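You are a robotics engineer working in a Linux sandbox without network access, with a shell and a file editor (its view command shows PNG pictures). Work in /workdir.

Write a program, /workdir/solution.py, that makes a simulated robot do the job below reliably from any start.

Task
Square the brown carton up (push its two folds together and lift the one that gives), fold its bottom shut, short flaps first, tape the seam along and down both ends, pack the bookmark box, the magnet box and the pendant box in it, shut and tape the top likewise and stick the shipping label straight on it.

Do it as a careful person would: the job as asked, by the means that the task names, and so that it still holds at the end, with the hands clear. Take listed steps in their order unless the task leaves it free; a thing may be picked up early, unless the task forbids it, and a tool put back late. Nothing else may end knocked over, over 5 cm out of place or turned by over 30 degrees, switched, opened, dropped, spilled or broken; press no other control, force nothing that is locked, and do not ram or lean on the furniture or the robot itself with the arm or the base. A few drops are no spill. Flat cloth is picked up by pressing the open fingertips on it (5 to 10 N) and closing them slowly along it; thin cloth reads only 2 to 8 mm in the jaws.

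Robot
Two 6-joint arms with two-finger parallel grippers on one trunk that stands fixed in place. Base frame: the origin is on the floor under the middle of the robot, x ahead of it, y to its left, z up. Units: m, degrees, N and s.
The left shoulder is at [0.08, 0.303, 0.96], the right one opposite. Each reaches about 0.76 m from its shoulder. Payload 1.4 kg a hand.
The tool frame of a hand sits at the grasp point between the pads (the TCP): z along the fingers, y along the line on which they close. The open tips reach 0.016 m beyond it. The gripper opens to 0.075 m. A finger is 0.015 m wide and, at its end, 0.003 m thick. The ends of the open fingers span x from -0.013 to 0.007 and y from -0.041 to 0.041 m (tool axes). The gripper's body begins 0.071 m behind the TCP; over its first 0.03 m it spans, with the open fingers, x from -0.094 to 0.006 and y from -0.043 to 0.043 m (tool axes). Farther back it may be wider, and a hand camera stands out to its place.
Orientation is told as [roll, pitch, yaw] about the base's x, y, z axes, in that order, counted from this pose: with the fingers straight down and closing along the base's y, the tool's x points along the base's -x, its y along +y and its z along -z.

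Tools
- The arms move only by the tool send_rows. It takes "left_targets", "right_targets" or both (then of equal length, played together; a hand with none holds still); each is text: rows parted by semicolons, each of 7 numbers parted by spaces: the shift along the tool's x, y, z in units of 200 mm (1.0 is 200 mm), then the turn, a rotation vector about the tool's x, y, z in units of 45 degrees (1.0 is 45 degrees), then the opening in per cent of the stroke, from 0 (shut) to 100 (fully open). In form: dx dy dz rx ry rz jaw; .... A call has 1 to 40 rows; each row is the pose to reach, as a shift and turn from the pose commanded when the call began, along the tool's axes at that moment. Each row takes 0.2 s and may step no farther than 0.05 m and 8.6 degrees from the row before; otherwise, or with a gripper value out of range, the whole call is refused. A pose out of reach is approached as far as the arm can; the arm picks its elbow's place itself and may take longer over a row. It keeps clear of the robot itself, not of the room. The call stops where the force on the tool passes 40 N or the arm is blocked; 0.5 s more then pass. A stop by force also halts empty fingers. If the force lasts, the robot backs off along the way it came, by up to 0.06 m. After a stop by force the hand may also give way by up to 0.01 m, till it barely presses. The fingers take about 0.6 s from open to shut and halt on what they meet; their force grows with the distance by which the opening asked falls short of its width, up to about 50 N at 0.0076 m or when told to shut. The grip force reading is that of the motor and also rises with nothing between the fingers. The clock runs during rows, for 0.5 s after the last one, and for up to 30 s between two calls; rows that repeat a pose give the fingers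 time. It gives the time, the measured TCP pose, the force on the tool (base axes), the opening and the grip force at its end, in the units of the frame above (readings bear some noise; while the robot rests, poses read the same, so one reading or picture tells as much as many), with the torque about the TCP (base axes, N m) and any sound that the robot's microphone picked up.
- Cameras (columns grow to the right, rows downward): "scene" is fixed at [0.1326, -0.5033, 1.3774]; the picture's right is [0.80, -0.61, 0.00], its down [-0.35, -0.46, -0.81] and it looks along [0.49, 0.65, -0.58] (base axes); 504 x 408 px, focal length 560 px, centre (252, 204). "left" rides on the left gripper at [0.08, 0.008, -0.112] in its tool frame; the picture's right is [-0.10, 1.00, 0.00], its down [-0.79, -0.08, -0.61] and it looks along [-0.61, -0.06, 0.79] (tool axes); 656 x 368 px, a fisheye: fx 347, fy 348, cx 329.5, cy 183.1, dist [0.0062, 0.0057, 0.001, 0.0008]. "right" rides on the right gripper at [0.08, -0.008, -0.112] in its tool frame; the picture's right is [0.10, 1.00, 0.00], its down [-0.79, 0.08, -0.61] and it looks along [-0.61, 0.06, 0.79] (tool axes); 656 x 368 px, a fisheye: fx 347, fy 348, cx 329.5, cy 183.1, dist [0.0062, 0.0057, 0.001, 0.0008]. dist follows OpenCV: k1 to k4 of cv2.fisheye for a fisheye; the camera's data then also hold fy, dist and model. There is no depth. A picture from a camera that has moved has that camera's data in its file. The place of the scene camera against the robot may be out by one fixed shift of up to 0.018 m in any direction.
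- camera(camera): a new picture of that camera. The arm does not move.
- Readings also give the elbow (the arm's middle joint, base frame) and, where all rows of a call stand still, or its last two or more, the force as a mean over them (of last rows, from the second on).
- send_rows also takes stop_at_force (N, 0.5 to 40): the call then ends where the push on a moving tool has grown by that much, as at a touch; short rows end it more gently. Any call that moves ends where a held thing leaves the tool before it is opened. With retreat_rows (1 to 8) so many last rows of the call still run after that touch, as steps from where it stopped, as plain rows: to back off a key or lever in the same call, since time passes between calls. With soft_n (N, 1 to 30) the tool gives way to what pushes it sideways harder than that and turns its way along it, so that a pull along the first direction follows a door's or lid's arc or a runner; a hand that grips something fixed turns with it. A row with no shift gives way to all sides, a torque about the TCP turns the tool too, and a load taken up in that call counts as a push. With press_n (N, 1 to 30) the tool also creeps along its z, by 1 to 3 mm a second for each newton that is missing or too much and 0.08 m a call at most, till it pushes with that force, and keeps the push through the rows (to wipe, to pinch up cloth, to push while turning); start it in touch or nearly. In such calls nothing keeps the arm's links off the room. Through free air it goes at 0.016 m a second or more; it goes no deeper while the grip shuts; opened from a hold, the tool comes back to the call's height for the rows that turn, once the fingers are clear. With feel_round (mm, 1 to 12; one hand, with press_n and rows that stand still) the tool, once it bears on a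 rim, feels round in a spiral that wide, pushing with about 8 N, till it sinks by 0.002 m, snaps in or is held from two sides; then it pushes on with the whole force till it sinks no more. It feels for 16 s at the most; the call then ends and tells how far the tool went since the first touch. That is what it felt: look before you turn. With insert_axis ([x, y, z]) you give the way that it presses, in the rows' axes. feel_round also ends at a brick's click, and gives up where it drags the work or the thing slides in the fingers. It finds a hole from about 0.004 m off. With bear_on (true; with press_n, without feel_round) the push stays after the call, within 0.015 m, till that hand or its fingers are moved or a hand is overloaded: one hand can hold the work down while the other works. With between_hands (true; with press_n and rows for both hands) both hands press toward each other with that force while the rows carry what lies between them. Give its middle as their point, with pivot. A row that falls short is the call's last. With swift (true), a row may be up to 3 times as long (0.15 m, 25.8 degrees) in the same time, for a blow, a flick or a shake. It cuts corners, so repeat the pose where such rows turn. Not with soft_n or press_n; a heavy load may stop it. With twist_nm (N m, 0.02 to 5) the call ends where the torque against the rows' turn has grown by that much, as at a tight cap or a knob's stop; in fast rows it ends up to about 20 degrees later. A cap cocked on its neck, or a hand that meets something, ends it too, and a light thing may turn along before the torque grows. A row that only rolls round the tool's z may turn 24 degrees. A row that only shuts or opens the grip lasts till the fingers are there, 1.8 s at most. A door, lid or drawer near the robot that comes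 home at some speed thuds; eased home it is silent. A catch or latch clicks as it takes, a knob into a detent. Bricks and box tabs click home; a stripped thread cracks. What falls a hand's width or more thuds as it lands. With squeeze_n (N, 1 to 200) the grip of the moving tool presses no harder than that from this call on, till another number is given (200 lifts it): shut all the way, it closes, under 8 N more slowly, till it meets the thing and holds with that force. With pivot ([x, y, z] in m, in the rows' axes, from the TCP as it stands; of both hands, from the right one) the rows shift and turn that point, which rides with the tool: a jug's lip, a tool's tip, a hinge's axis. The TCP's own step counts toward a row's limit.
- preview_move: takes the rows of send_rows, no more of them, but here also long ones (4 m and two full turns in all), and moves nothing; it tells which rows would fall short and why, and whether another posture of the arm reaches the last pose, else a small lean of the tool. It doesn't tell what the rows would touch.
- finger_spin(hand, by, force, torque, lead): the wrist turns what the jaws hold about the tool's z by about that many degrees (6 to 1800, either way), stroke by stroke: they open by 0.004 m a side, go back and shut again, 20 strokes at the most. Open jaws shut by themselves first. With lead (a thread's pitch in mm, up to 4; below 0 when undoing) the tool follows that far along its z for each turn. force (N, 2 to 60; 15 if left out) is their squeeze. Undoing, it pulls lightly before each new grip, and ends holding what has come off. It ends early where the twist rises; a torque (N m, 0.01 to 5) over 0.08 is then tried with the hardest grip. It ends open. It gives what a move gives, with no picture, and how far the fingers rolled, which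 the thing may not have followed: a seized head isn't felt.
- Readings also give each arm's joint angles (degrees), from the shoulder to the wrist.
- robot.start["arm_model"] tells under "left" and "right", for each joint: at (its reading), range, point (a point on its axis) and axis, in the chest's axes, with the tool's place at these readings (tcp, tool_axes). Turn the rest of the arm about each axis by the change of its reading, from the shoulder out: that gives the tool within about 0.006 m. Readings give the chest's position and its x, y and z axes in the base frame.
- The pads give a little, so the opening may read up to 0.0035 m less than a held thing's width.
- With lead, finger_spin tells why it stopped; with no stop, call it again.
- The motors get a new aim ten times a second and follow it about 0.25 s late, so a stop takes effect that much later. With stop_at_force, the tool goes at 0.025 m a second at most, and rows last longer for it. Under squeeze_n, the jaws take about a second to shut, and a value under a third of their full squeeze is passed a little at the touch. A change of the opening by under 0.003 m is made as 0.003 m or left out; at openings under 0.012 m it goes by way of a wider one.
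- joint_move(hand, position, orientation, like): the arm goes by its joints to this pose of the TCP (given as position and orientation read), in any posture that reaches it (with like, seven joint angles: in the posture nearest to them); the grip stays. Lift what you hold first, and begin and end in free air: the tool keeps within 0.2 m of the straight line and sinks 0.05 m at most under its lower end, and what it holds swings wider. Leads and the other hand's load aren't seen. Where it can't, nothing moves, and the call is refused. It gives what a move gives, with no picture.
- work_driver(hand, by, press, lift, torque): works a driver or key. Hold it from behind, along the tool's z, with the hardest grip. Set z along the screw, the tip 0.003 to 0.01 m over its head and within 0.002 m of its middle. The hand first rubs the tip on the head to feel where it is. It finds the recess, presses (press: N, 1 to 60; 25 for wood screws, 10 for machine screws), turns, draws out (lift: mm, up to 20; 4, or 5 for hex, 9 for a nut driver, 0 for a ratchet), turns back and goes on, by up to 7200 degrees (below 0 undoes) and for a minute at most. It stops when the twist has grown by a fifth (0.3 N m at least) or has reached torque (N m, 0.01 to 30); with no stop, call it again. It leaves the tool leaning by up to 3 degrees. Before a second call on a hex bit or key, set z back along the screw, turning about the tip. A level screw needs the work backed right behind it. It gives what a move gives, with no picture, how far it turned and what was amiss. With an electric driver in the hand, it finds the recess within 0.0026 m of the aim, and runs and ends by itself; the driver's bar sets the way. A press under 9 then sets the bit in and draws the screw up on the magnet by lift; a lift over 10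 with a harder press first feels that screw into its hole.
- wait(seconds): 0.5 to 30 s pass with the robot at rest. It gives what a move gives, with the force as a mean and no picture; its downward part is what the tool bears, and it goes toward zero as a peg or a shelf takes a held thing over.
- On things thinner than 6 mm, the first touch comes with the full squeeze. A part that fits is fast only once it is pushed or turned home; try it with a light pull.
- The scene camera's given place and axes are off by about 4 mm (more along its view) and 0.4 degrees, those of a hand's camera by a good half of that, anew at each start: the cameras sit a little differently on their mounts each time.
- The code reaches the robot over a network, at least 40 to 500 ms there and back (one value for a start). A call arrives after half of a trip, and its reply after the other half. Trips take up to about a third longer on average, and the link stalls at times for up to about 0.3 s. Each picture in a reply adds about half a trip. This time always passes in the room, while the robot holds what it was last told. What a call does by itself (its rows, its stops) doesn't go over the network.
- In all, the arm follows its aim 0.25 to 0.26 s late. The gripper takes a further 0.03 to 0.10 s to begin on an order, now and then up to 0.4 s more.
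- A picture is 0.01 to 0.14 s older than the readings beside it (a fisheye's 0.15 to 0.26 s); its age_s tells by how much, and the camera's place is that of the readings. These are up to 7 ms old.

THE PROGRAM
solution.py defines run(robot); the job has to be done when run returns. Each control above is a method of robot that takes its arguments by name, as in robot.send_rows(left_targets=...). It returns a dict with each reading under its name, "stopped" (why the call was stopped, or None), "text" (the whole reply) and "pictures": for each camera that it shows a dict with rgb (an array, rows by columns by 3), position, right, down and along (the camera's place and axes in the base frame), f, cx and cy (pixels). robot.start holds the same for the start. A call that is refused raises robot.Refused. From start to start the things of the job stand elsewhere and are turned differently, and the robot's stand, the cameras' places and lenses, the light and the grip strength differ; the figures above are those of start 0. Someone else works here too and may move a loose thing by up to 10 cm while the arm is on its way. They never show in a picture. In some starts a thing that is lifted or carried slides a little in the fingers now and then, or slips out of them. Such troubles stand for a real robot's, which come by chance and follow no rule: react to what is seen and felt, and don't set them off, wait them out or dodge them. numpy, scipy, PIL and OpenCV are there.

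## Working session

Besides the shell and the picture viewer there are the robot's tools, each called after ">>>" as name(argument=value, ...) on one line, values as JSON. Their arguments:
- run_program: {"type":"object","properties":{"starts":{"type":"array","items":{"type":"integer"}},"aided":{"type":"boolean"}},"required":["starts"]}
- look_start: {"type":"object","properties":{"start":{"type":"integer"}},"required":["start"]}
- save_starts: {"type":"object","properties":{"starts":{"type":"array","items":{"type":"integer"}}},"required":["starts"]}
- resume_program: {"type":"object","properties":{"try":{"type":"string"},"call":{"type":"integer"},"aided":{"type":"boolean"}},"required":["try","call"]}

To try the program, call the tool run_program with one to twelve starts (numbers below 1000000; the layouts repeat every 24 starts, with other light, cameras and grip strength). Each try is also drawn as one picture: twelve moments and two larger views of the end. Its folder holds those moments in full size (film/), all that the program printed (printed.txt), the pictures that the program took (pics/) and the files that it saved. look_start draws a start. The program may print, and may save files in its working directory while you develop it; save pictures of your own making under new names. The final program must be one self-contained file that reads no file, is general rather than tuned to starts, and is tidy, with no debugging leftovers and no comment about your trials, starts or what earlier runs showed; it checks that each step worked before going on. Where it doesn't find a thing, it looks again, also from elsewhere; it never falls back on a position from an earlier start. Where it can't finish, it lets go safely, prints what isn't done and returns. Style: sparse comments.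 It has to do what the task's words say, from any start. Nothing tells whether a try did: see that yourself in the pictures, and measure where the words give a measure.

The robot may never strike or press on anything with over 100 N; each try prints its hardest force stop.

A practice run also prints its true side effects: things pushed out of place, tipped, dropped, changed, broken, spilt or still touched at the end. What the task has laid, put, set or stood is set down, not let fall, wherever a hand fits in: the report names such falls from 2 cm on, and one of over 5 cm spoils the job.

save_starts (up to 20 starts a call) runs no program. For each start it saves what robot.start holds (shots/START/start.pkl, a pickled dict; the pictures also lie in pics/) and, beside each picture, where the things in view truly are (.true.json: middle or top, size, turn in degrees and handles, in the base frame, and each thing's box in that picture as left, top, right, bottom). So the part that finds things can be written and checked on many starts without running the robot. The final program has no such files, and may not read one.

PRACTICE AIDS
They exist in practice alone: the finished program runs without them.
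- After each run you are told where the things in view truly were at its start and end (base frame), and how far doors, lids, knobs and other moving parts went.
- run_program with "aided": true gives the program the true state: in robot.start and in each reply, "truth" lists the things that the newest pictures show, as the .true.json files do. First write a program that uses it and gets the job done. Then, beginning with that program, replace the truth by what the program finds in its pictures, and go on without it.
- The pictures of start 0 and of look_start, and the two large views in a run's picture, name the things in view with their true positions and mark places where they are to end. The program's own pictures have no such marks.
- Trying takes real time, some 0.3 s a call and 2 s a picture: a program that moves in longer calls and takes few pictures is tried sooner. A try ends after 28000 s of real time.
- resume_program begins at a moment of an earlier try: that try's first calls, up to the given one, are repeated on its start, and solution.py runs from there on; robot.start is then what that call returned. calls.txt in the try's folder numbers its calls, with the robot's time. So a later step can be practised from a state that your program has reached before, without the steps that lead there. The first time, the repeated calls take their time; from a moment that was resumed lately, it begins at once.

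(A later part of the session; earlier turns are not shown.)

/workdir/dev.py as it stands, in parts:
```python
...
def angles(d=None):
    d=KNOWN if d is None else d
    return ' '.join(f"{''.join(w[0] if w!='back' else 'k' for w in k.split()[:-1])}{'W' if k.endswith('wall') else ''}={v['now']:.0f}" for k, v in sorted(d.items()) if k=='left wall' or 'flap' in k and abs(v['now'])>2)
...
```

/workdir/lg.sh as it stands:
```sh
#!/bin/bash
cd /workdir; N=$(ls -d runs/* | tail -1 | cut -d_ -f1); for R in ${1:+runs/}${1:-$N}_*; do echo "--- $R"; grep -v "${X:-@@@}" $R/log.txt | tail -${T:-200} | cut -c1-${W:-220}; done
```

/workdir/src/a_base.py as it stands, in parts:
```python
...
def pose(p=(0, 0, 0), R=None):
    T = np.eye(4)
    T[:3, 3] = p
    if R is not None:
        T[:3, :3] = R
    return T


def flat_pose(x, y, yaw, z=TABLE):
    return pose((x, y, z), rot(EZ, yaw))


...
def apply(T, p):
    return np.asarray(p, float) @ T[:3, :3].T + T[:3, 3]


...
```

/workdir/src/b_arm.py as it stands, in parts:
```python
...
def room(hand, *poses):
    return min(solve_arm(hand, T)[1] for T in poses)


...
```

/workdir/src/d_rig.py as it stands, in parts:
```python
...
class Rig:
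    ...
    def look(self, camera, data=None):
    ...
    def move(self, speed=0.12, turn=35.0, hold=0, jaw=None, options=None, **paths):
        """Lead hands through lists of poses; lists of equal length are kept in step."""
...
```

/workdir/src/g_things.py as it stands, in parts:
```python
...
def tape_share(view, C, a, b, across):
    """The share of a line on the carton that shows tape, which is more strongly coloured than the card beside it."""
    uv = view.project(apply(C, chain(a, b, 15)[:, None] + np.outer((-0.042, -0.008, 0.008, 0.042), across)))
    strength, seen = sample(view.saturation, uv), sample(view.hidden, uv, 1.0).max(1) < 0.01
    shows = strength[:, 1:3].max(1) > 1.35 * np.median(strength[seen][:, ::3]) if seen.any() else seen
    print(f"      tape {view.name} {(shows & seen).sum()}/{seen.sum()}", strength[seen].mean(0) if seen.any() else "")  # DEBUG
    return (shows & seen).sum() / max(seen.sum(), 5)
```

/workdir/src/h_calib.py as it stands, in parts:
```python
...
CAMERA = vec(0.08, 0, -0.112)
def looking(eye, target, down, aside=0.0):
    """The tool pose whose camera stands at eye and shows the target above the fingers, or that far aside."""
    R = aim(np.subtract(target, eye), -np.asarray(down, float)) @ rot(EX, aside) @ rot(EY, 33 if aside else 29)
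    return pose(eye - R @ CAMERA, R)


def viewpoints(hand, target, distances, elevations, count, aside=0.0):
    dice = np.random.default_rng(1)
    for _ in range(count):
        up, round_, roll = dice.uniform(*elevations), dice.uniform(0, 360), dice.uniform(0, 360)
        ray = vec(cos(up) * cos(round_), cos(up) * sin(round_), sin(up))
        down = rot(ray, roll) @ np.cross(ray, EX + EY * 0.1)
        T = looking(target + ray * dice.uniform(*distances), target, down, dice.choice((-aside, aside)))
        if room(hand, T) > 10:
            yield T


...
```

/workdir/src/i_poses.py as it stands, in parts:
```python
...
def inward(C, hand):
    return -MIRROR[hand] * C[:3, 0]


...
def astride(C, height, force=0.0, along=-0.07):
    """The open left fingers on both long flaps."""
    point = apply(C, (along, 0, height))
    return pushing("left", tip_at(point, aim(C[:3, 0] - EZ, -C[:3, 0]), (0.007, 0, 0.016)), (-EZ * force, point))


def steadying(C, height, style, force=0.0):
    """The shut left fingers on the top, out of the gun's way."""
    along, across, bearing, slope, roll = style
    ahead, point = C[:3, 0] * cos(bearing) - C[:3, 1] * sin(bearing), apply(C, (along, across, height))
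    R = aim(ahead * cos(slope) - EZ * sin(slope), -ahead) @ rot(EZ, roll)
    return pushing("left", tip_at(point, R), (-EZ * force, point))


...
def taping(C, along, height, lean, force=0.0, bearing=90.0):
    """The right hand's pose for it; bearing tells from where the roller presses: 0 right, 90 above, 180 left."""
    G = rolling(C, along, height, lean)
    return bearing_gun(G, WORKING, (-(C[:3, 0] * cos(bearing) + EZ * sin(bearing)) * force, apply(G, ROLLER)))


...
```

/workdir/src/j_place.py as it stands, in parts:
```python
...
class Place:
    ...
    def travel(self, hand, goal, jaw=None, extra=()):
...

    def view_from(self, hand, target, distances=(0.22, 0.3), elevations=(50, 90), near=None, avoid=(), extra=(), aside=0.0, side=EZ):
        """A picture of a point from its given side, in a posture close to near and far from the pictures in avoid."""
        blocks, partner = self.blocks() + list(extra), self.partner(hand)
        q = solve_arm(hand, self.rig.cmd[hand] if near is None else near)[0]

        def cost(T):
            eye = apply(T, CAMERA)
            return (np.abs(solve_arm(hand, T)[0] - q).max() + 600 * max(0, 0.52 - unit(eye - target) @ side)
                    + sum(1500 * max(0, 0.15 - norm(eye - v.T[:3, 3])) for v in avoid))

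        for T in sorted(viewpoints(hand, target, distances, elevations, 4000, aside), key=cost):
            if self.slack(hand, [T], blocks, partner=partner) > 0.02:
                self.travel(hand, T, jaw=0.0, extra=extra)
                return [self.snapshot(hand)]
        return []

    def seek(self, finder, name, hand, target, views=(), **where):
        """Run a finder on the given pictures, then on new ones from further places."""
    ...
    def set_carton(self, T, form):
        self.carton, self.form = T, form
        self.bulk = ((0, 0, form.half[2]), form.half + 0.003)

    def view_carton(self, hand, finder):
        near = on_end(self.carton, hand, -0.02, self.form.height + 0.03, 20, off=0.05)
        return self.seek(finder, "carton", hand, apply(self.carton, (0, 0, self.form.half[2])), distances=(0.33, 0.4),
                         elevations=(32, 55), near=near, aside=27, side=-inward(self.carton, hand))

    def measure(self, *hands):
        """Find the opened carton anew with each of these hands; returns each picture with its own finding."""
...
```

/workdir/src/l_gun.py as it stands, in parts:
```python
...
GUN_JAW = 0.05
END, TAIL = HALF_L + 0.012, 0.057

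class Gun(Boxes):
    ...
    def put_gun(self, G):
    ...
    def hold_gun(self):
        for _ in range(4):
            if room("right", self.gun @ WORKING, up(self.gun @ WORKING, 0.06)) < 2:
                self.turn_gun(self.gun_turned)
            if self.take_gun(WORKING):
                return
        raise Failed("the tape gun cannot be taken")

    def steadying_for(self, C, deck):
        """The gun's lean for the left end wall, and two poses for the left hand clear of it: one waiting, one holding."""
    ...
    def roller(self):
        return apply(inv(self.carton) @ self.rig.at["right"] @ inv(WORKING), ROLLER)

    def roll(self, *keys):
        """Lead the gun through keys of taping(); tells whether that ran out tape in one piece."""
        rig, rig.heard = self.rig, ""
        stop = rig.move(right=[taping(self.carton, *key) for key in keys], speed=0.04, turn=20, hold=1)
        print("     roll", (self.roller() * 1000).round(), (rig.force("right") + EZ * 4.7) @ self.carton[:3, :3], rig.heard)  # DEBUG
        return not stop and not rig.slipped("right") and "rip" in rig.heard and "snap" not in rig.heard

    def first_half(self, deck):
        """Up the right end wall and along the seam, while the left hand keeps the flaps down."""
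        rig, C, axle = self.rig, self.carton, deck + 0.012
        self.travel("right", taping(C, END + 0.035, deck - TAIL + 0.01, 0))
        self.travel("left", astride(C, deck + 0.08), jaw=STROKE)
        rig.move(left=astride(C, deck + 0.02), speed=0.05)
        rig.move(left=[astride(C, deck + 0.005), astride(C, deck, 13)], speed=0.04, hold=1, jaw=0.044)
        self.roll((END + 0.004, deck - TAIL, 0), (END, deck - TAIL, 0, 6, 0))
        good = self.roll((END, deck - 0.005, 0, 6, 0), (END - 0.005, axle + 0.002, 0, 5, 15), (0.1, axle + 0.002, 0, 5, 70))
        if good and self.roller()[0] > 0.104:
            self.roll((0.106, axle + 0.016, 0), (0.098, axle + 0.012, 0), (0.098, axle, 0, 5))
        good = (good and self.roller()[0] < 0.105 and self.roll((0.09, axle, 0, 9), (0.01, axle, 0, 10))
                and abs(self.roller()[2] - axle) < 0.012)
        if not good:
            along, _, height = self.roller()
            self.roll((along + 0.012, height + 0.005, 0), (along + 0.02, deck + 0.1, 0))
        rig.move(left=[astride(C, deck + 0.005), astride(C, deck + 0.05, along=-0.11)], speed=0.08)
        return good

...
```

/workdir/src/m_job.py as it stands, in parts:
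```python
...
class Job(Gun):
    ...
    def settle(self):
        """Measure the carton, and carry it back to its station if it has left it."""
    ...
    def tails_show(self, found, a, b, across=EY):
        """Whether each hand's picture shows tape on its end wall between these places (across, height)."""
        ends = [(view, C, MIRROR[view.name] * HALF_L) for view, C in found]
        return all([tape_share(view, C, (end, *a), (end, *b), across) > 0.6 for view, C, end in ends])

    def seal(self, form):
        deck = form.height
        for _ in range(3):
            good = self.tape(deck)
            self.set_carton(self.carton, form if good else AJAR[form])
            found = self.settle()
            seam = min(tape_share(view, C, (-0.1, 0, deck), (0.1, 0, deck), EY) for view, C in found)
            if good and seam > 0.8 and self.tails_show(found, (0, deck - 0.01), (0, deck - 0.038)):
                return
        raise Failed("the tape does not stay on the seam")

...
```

View /workdir/v/m.png

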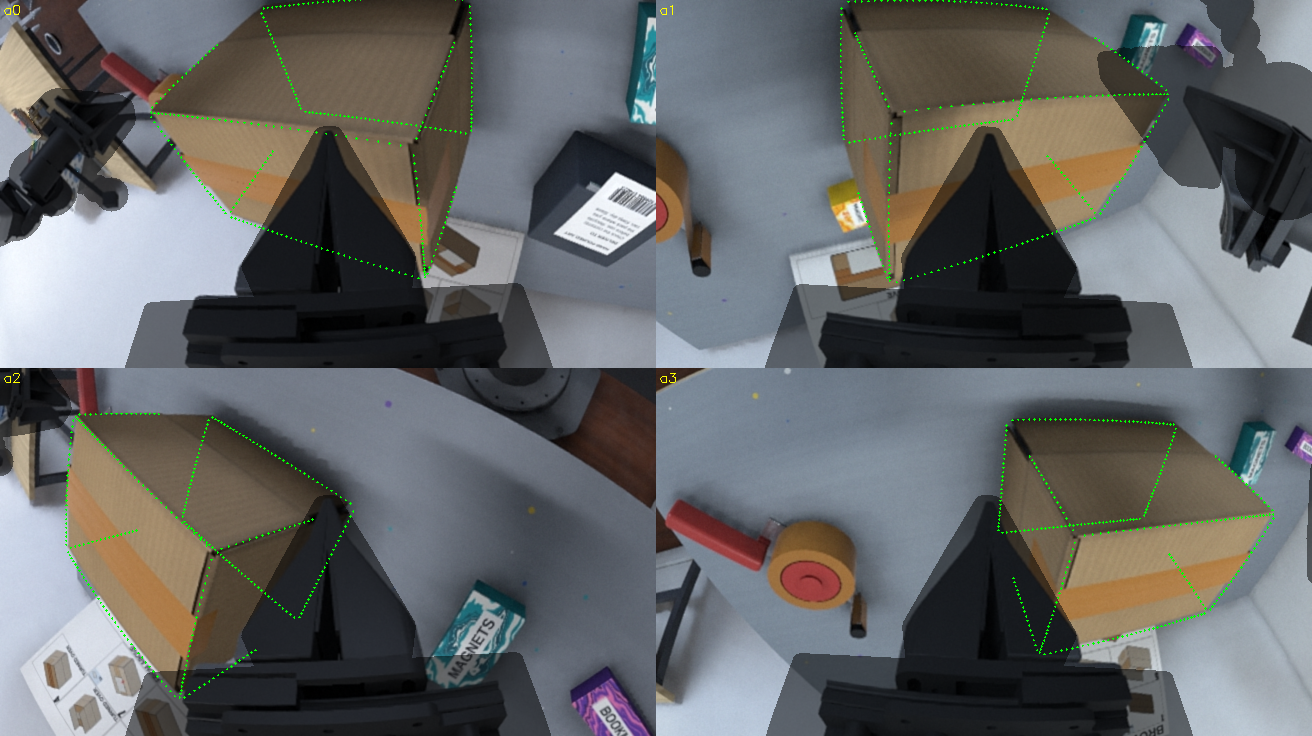

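```bash
cd /workdir && python3 - <<'EOF'
s=open('src/h_calib.py').read()
s=s.replace('''def viewpoints(''','''def in_sight(T, points):
    """The share of the points that the camera of a hand at T sees past its shut fingers."""
    x, y, z = ((apply(inv(T), points) - CAMERA) @ rot(EY, -37.7)).T
    aside, rise = np.abs(np.degrees(np.arctan2(y, z))), np.degrees(np.arctan2(x, np.hypot(y, z)))
    return ((aside < 48) & (rise < 26) & (rise > -13) & (aside > 0.75 * (14 - rise))).mean()


def viewpoints(''')
s=s.replace("dice.choice((-aside, aside))","dice.uniform(-aside, aside)")
s=s.replace("rot(EY, 33 if aside else 29)","rot(EY, 29)")
s=s.replace("shows the target above the fingers, or that far aside","shows the target at the fingertips, or that far aside")
open('src/h_calib.py','w').write(s)

s=open('src/j_place.py').read()
s=s.replace("near=None, avoid=(), extra=(), aside=0.0, side=EZ):","near=None, avoid=(), extra=(), show=None, side=EZ):")
s=s.replace("""                    + sum(1500""","""                    + (0 if show is None else 250 * (1 - in_sight(T, show)))
                    + sum(1500""")
s=s.replace("elevations, 4000, aside)","elevations, 4000, 0 if show is None else 32)")
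s=s.replace('''        return self.seek(finder, "carton", hand, apply(self.carton, (0, 0, self.form.half[2])), distances=(0.33, 0.4),
                         elevations=(32, 55), near=near, aside=27, side=-inward(self.carton, hand))
''','''        end = MIRROR[hand] * HALF_L
        show = [(end, y, z) for y in (-0.04, 0.04) for z in np.linspace(0.02, self.form.height - 0.02, 4)]
        show += [self.form.half * (x, y, z) for x in (-1, 1) for y in (-1, 1) for z in (0, 2)]
        return self.seek(finder, "carton", hand, apply(self.carton, (0, 0, self.form.half[2])), distances=(0.33, 0.42),
                         elevations=(32, 55), near=near, show=apply(self.carton, show), side=-inward(self.carton, hand))
''')
open('src/j_place.py','w').write(s)

s=open('src/l_gun.py').read()
s=s.replace("END, TAIL = HALF_L + 0.012, 0.057","END, TAIL = HALF_L + 0.008, 0.057")
a=s.index('    def first_half')
s=s[:a]+'''    def meet_wall(self, along, height, lean):
        """Press the roller on an end wall and return where it meets it."""
        for _ in range(3):
            self.roll((along, height, lean, 5, 0 if along > 0 else 180))
            before, along = along, self.roller()[0]
            if abs(along - before) < 0.004:
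                break
        return along

    def first_half(self, deck, C):
        """Up the right end wall and along the seam, while the left hand keeps the flaps down."""
        rig, axle = self.rig, deck + 0.012
        self.travel("right", taping(C, END + 0.04, deck - TAIL + 0.01, 0))
        self.travel("left", astride(C, deck + 0.08), jaw=STROKE)
        rig.move(left=astride(C, deck + 0.02), speed=0.05)
        rig.move(left=[astride(C, deck + 0.005), astride(C, deck, 13)], speed=0.04, hold=1, jaw=0.044)
        self.roll((END + 0.012, deck - TAIL, 0))
        self.carton = C @ pose((self.meet_wall(END, deck - TAIL, 0) - END, 0, 0))
        good = self.roll((END, deck - 0.005, 0, 5, 0), (END - 0.002, axle + 0.002, 0, 4.5, 15), (0.1, axle + 0.002, 0, 5, 70))
        if good and self.roller()[0] > 0.104:
            self.roll((0.106, axle + 0.016, 0), (0.098, axle + 0.012, 0), (0.098, axle, 0, 5))
        good = (good and self.roller()[0] < 0.105 and self.roll((0.09, axle, 0, 9), (0.01, axle, 0, 10))
                and abs(self.roller()[2] - axle) < 0.012)
        if not good:
            along, _, height = self.roller()
            self.roll((along + 0.012, height + 0.005, 0), (along + 0.02, deck + 0.1, 0))
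        rig.move(left=[astride(C, deck + 0.005), astride(C, deck + 0.05, along=-0.11)], speed=0.08)
        return good

    def second_half(self, deck, C, lean, aside, style):
        """On along the seam and down the left end wall, where the left hand steadies the carton."""
        rig, axle = self.rig, deck + 0.012
        self.bulk = ((0, 0, deck / 2), (HALF_L, HALF_W, deck / 2))
        self.travel("left", aside, jaw=0.0)
        good = self.roll((-0.04, axle, lean * 0.15, 9), (-0.075, axle, lean * 0.5, 8), (-0.09, axle, lean, 7))
        if good:
            self.travel("left", steadying(C, deck + 0.03, style))
            rig.move(left=[steadying(C, deck + 0.002, style), steadying(C, deck, style, 12)], speed=0.04, hold=1)
            self.roll((-0.11, axle, lean, 6), (-END - 0.008, axle - 0.004, lean, 4), (-END - 0.004, deck - 0.008, lean, 2, 180))
            wall = self.meet_wall(-END, deck - 0.012, lean)
            good = self.roller()[2] < deck + 0.002 and self.roll((wall, deck - TAIL, lean, 5, 180))
            self.roll((wall - 0.016, self.roller()[2], lean))
            rig.move(left=[steadying(C, deck + 0.002, style), steadying(C, deck + 0.035, style)], speed=0.06)
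            self.travel("left", aside)
        self.roll((-0.138, max(self.roller()[2], deck - 0.01), lean), (-0.128, deck + 0.03, lean * 0.8),
                  (-0.1, deck + 0.075, lean * 0.5), (-0.05, deck + 0.105, lean * 0.2))
        return good

    def tape(self, deck):
        """One strip from wall to wall, torn off as the gun leaves; tells whether it is whole."""
        self.hold_gun()
        C = self.carton
        self.measure("left")
        if gap(C, self.carton)[0] > 0.02 or gap(C, self.carton)[1] > 5:
            self.put_gun(self.gun_place)
            return False
        self.carton = C
        plan = self.steadying_for(C, deck)
        good = self.first_half(deck, C) and self.second_half(deck, C, *plan)
        self.rig.look("scene"); print("   taped", good, angles())  # DEBUG
        self.put_gun(self.gun_place)
        return good
'''
open('src/l_gun.py','w').write(s)

s=open('src/m_job.py').read()
s=s.replace('''            good = self.tape(deck)
            self.set_carton(self.carton, form if good else AJAR[form])
            found = self.settle()
            seam = min(tape_share(view, C, (-0.1, 0, deck), (0.1, 0, deck), EY) for view, C in found)
            if good and seam > 0.8 and self.tails_show(found, (0, deck - 0.01), (0, deck - 0.038)):
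                return
''','''            if not self.tape(deck):
                self.set_carton(self.carton, AJAR[form])
                found = self.settle()
                if not self.seam_shows(found, deck):
                    continue
            self.set_carton(self.carton, form)
            found = self.settle()
            if self.seam_shows(found, deck) and self.tails_show(found, (0, deck - 0.01), (0, deck - 0.038)):
                return
''')
s=s.replace('''    def seal(self, form):''','''    def seam_shows(self, found, deck):
        return max(tape_share(view, C, (-0.1, 0, deck), (0.1, 0, deck), EY) for view, C in found) > 0.85

    def seal(self, form):''')
open('src/m_job.py','w').write(s)
EOF
python3 - <<'EOF'
from dev import *
for S in (flat_pose(0.42,-0.13,-89),flat_pose(0.48,-0.15,-85),flat_pose(0.49,-0.11,-85),flat_pose(0.43,-0.11,-94)):
  for deck in (0.179,0.106):
    for lean in (62,80):
      print([round(room('right',taping(S,*k))) for k in ((-0.129,deck+0.008,lean,4),(-0.12,deck-0.057,lean,5,180),(-0.138,deck-0.01,lean),(-0.128,deck+0.03,lean*.8),(-0.1,deck+0.075,lean*.5),(-0.05,deck+0.105,lean*.2))],end=' ')
  print()
EOF
```

```text
[21, 18, 20, 22, 28, 39] [19, 16, 19, 21, 25, 37] [21, 18, 20, 22, 28, 39] [19, 16, 19, 21, 25, 37] 
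[30, 27, 30, 32, 40, 54] [28, 25, 28, 30, 37, 52] [30, 27, 30, 32, 40, 54] [28, 25, 28, 30, 37, 52] 
[29, 26, 29, 31, 38, 50] [25, 24, 20, 29, 35, 48] [29, 26, 29, 31, 38, 50] [25, 24, 18, 29, 35, 48] 
[18, 15, 18, 19, 24, 32] [7, 14, -5, 18, 22, 31] [18, 15, 18, 19, 24, 32] [7, 7, -13, 18, 22, 31] 
```

>>> resume_program(try="057_start1", call=215, aided=true)

```text
start 1: the program ran to its end; ended at 665 s after 128 calls; force stops 0; side effects: none; picture: runs/061_start1/film.png
truly, at the start (base frame, m): brown carton middle [0.359, -0.075, 0.742], turned -83.0 degrees; bookmark box middle [0.398, 0.344, 0.751], turned 74.0 degrees; brown carton inside top [0.315, -0.081, 0.818], turned -83.0 degrees; magnet box middle [0.403, 0.149, 0.755], turned -177.0 degrees; pendant box middle [0.579, -0.071, 0.757], turned 59.0 degrees; shipping label middle [0.54, 0.128, 0.815], turned -110.0 degrees; brown carton left bottom flap middle [0.27, -0.051, 0.748], turned to 0.0 degrees (shut 90.0, open 0.0); brown carton left wall middle [0.354, -0.04, 0.748], turned to 2.0 degrees (shut 90.0, open 0.0); brown carton front bottom flap middle [0.271, -0.087, 0.742], turned to 0.0 degrees (shut 90.0, open 0.0); brown carton back wall middle [0.378, -0.224, 0.751], turned to 178.0 degrees (shut 90.0, open 0.0); brown carton back bottom flap middle [0.29, -0.235, 0.751], turned to 0.0 degrees (shut 90.0, open 0.0); brown carton left top flap middle [0.439, -0.03, 0.748], turned to 0.0 degrees (shut 90.0, open 0.0); brown carton front top flap middle [0.447, -0.064, 0.742], turned to 0.0 degrees (shut 90.0, open 0.0); brown carton right bottom flap middle [0.298, -0.27, 0.744], turned to -0.0 degrees (shut 90.0, open 0.0); brown carton right wall middle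 [0.383, -0.259, 0.744], turned to 2.0 degrees (shut 90.0, open 0.0); brown carton back top flap middle [0.466, -0.212, 0.751], turned to 0.0 degrees (shut 90.0, open 0.0)
truly, at the end (base frame, m): brown carton middle [0.53, -0.136, 0.792], turned -90.0 degrees; bookmark box middle [0.398, 0.344, 0.751], turned 74.0 degrees; magnet box middle [0.403, 0.149, 0.755], turned -177.0 degrees; pendant box middle [0.582, -0.261, 0.757], turned 7.0 degrees; shipping label middle [0.54, 0.128, 0.815], turned -110.0 degrees; brown carton right top flap middle [0.454, -0.249, 0.877], turned to 0.4 degrees (shut 90.0, open 0.0); brown carton right wall middle [0.454, -0.249, 0.792], turned to 89.7 degrees (shut 90.0, open 0.0); brown carton left top flap middle [0.452, -0.026, 0.877], turned to 0.8 degrees (shut 90.0, open 0.0); red tape gun middle [0.365, -0.426, 0.769], turned 67.0 degrees; brown carton back top flap middle [0.377, -0.138, 0.881], turned to 1.2 degrees (shut 90.0, open 0.0); brown carton front top flap middle [0.53, -0.136, 0.881], turned to -0.4 degrees (shut 90.0, open 0.0); brown carton right bottom flap middle [0.453, -0.211, 0.746], turned to 90.0 degrees (shut 90.0, open 0.0); label feeder middle [0.564, 0.119, 0.777], turned -110.0 degrees; brown carton left wall middle [0.452, -0.025, 0.792], turned to 89.7 degrees (shut 90.0, open 0.0); brown carton back wall middle [0.376, -0.138, 0.792], turned to 90.3 degrees (shut 90.0, open 0.0); brown carton back bottom flap middle [0.414, -0.138, 0.742], turned to 90.2 degrees (shut 90.0, open 0.0)
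truly, parts that move: brown carton left bottom flap turns from 90 (shut) to 0 (open) degrees: 0 at the start, 0 to 90 on the way, 90 at the end; brown carton left wall turns from 90 (shut) to 0 (open) degrees: 2 at the start, 2 to 89.7 on the way, 89.7 at the end; brown carton front bottom flap turns from 90 (shut) to 0 (open) degrees: 0 at the start, 0 to 90.3 on the way, 90.3 at the end; brown carton back wall turns from 90 (shut) to 0 (open) degrees: 178 at the start, 90.3 to 178 on the way, 90.3 at the end; brown carton back bottom flap turns from 90 (shut) to 0 (open) degrees: 0 at the start, 0 to 90.2 on the way, 90.2 at the end; brown carton left top flap turns from 90 (shut) to 0 (open) degrees: 0 at the start, 0 to 0.8 on the way, 0.8 at the end; brown carton front top flap turns from 90 (shut) to 0 (open) degrees: 0 at the start, -0.4 to 0.7 on the way, -0.4 at the end; brown carton right bottom flap turns from 90 (shut) to 0 (open) degrees: -0 at the start, -0 to 90 on the way, 90 at the end
```

```bash
cd /workdir && X="goal [1-6]\|heard" ./lg.sh
```

```text
--- runs/061_start1
-- 5 taping its bottom
      fit left [ 5.7 -0.8 -2.6  0.  -2.1] 1.00
   steadying (0.0364, 80) [ -0.026  -0.034 -38.95   63.196 -30.001]
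     roll [132.   1. 125.] [ 0.815 -0.368  2.3  ] 
     roll [123.   2. 125.] [ 4.735 -0.816  1.4  ] 
     roll [ 89.  -5. 190.] [ 1.123 -0.557  4.5  ] rip, rip
     roll [ 17.   1. 189.] [ 2.134 -0.817 10.6  ] rip, rip
     roll [-89.  -1. 191.] [ 4.62 -0.42  6.2 ] rip, riprip, rip
     roll [-125.   -3.  172.] [-1.699 -0.066  1.7  ] rip
     roll [-121.   -1.  165.] [-8.84   0.855  0.1  ] rip
     roll [-121.   -1.  125.] [-2.287 -0.39   2.1  ] rip
     roll [-139.   -1.  127.] [-1.542  1.041 -0.1  ] 
     roll [-51.   3. 285.] [-1.846  1.129  1.4  ] snap
   taped True kb=90 kt=2 fb=90 lb=90 lW=90 rb=90
      fit left [ 4.4 -2.6 -0.7  0.  -3.6] 0.88
      fit right [-4.4  1.4 -0.3  0.  -3.2] 0.91
      tape left 1/1 [0.379 0.656 0.638 0.373]
      tape right 2/2 [0.367 0.732 0.749 0.344]
      fit left [ 3.  -1.5  0.1  0.  -3.5] 0.89
   steadying (0.0364, 80) [ -0.024  -0.035 -37.313  62.685 -36.683]
     roll [133.  21. 147.] [ 0.138 -0.693  5.3  ] 
     roll [ 86.  17. 154.] [ 0.232 -0.588  4.6  ] 
     roll [ 46.  18. 158.] [ 0.964 -1.149  5.6  ] 
     roll [  0.  19. 160.] [ 0.926 -0.45   5.6  ] 
     roll [ 89.   0. 197.] [ 1.164 -1.138  3.7  ] 
     roll [ 99.  14. 300.] [ 0.587 -1.57   3.6  ] 
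   taped False kb=90 kt=2 fb=90 lb=90 lW=90 rb=90
      fit left [86.8 -0.1  2.4  0.  -0.7] 0.71
      fit right [-6.7  2.6 -0.1  0.  -0.7] 0.92
      fit left [ 3.6 -1.2 -0.4  0.  -1.1] 0.73
      fit right [-6.8  2.9  0.3  0.  -1.3] 1.00
      fit left [ 3.9 -3.4 -0.1  0.  -0. ] 0.87
      fit right [-2.5  4.3  0.3  0.   0.1] 0.84
      tape left 8/8 [0.383 0.74  0.732 0.389]
      tape right 15/15 [0.386 0.725 0.712 0.385]
      fit left [ 2.4 -1.4  0.   0.  -2.6] 0.81
      fit right [-4.6  5.5  0.  -0.  -2.7] 0.99
      tape left 6/6 [0.384 0.746 0.732 0.388]
      tape right 15/15 [0.386 0.68  0.67  0.383]
      tape left 15/15 [0.368 0.608 0.591 0.372]
      tape right 15/15 [0.354 0.648 0.6   0.345]
   carton true-in-frame [  5.   4. 126.] yaw -0.5 z-axis [1.   0.01 0.  ] kb=90 kt=2 fb=90 lb=90 lW=90 rb=90 | b -9 9 0.3 | m -3 8 0.2 | p 3 11 -7.0 | gun 81 -90 -27.4
   cpu 22
== 5 done at call 314, 615 s
-- 6 turning it over
      fit right [ 0.2  5.4 -0.1 -0.  -3.1] 0.93
      fit left [ 5.  -4.6  0.1  0.  -2.5] 0.83
      tape right 15/15 [0.366 0.575 0.569 0.353]
      tape left 3/15 [0.364 0.439 0.427 0.357]
      fit right [-4.7 12.2 -0.1  0.  -1.5] 0.59
      fit right [-2.2  0.1 -0.5  0.   0.6] 0.63
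      fit left [16.3 -3.5  0.5  0.   3.3] 0.60
      fit left [-10.    1.6  -1.    0.   -0.3] 0.50
      fit scene [-0.3  1.5  0.7  0.  -1.5] 0.84
      fit left [  0.9 -26.5   0.5   0.    0. ] 0.62
      tape right 0/0 
      tape left 0/15 [0.355 0.357 0.36  0.363]
Traceback (most recent call last):
  File "/workdir/dev.py", line 93, in devrun
  File "/workdir/src/m_job.py", line 268, in turn_over
dev.Failed: the carton does not turn over
[#342 664s] END | l p=[0.522 0.073 1.035] e=[ 1.  0. -0.] F=[-2.6  0.3 -1.3] o=0.0 | r p=[ 0.446 -0.344  0.945] e=[-1. -0.  2.] F=[-3.   0.2 -0.2] o=0.0
   carton true-in-frame [ 8.  3. 52.] yaw -0.3 z-axis [-1.   -0.01  0.  ] kb=90 fb=90 lb=90 lW=90 rb=90 | b -9 9 0.3 | m -3 8 0.2 | p 3 11 -7.0 | gun 81 -90 -27.4
```

```bash
cd /workdir && wc -l src/*.py dev.py
```

```text
   113 src/a_base.py
    90 src/b_arm.py
    82 src/c_cam.py
   129 src/d_rig.py
   112 src/e_space.py
   112 src/f_fit.py
   207 src/g_things.py
    97 src/h_calib.py
   147 src/i_poses.py
   213 src/j_place.py
   179 src/k_boxes.py
   177 src/l_gun.py
   352 src/m_job.py
   122 dev.py
  2132 total
```

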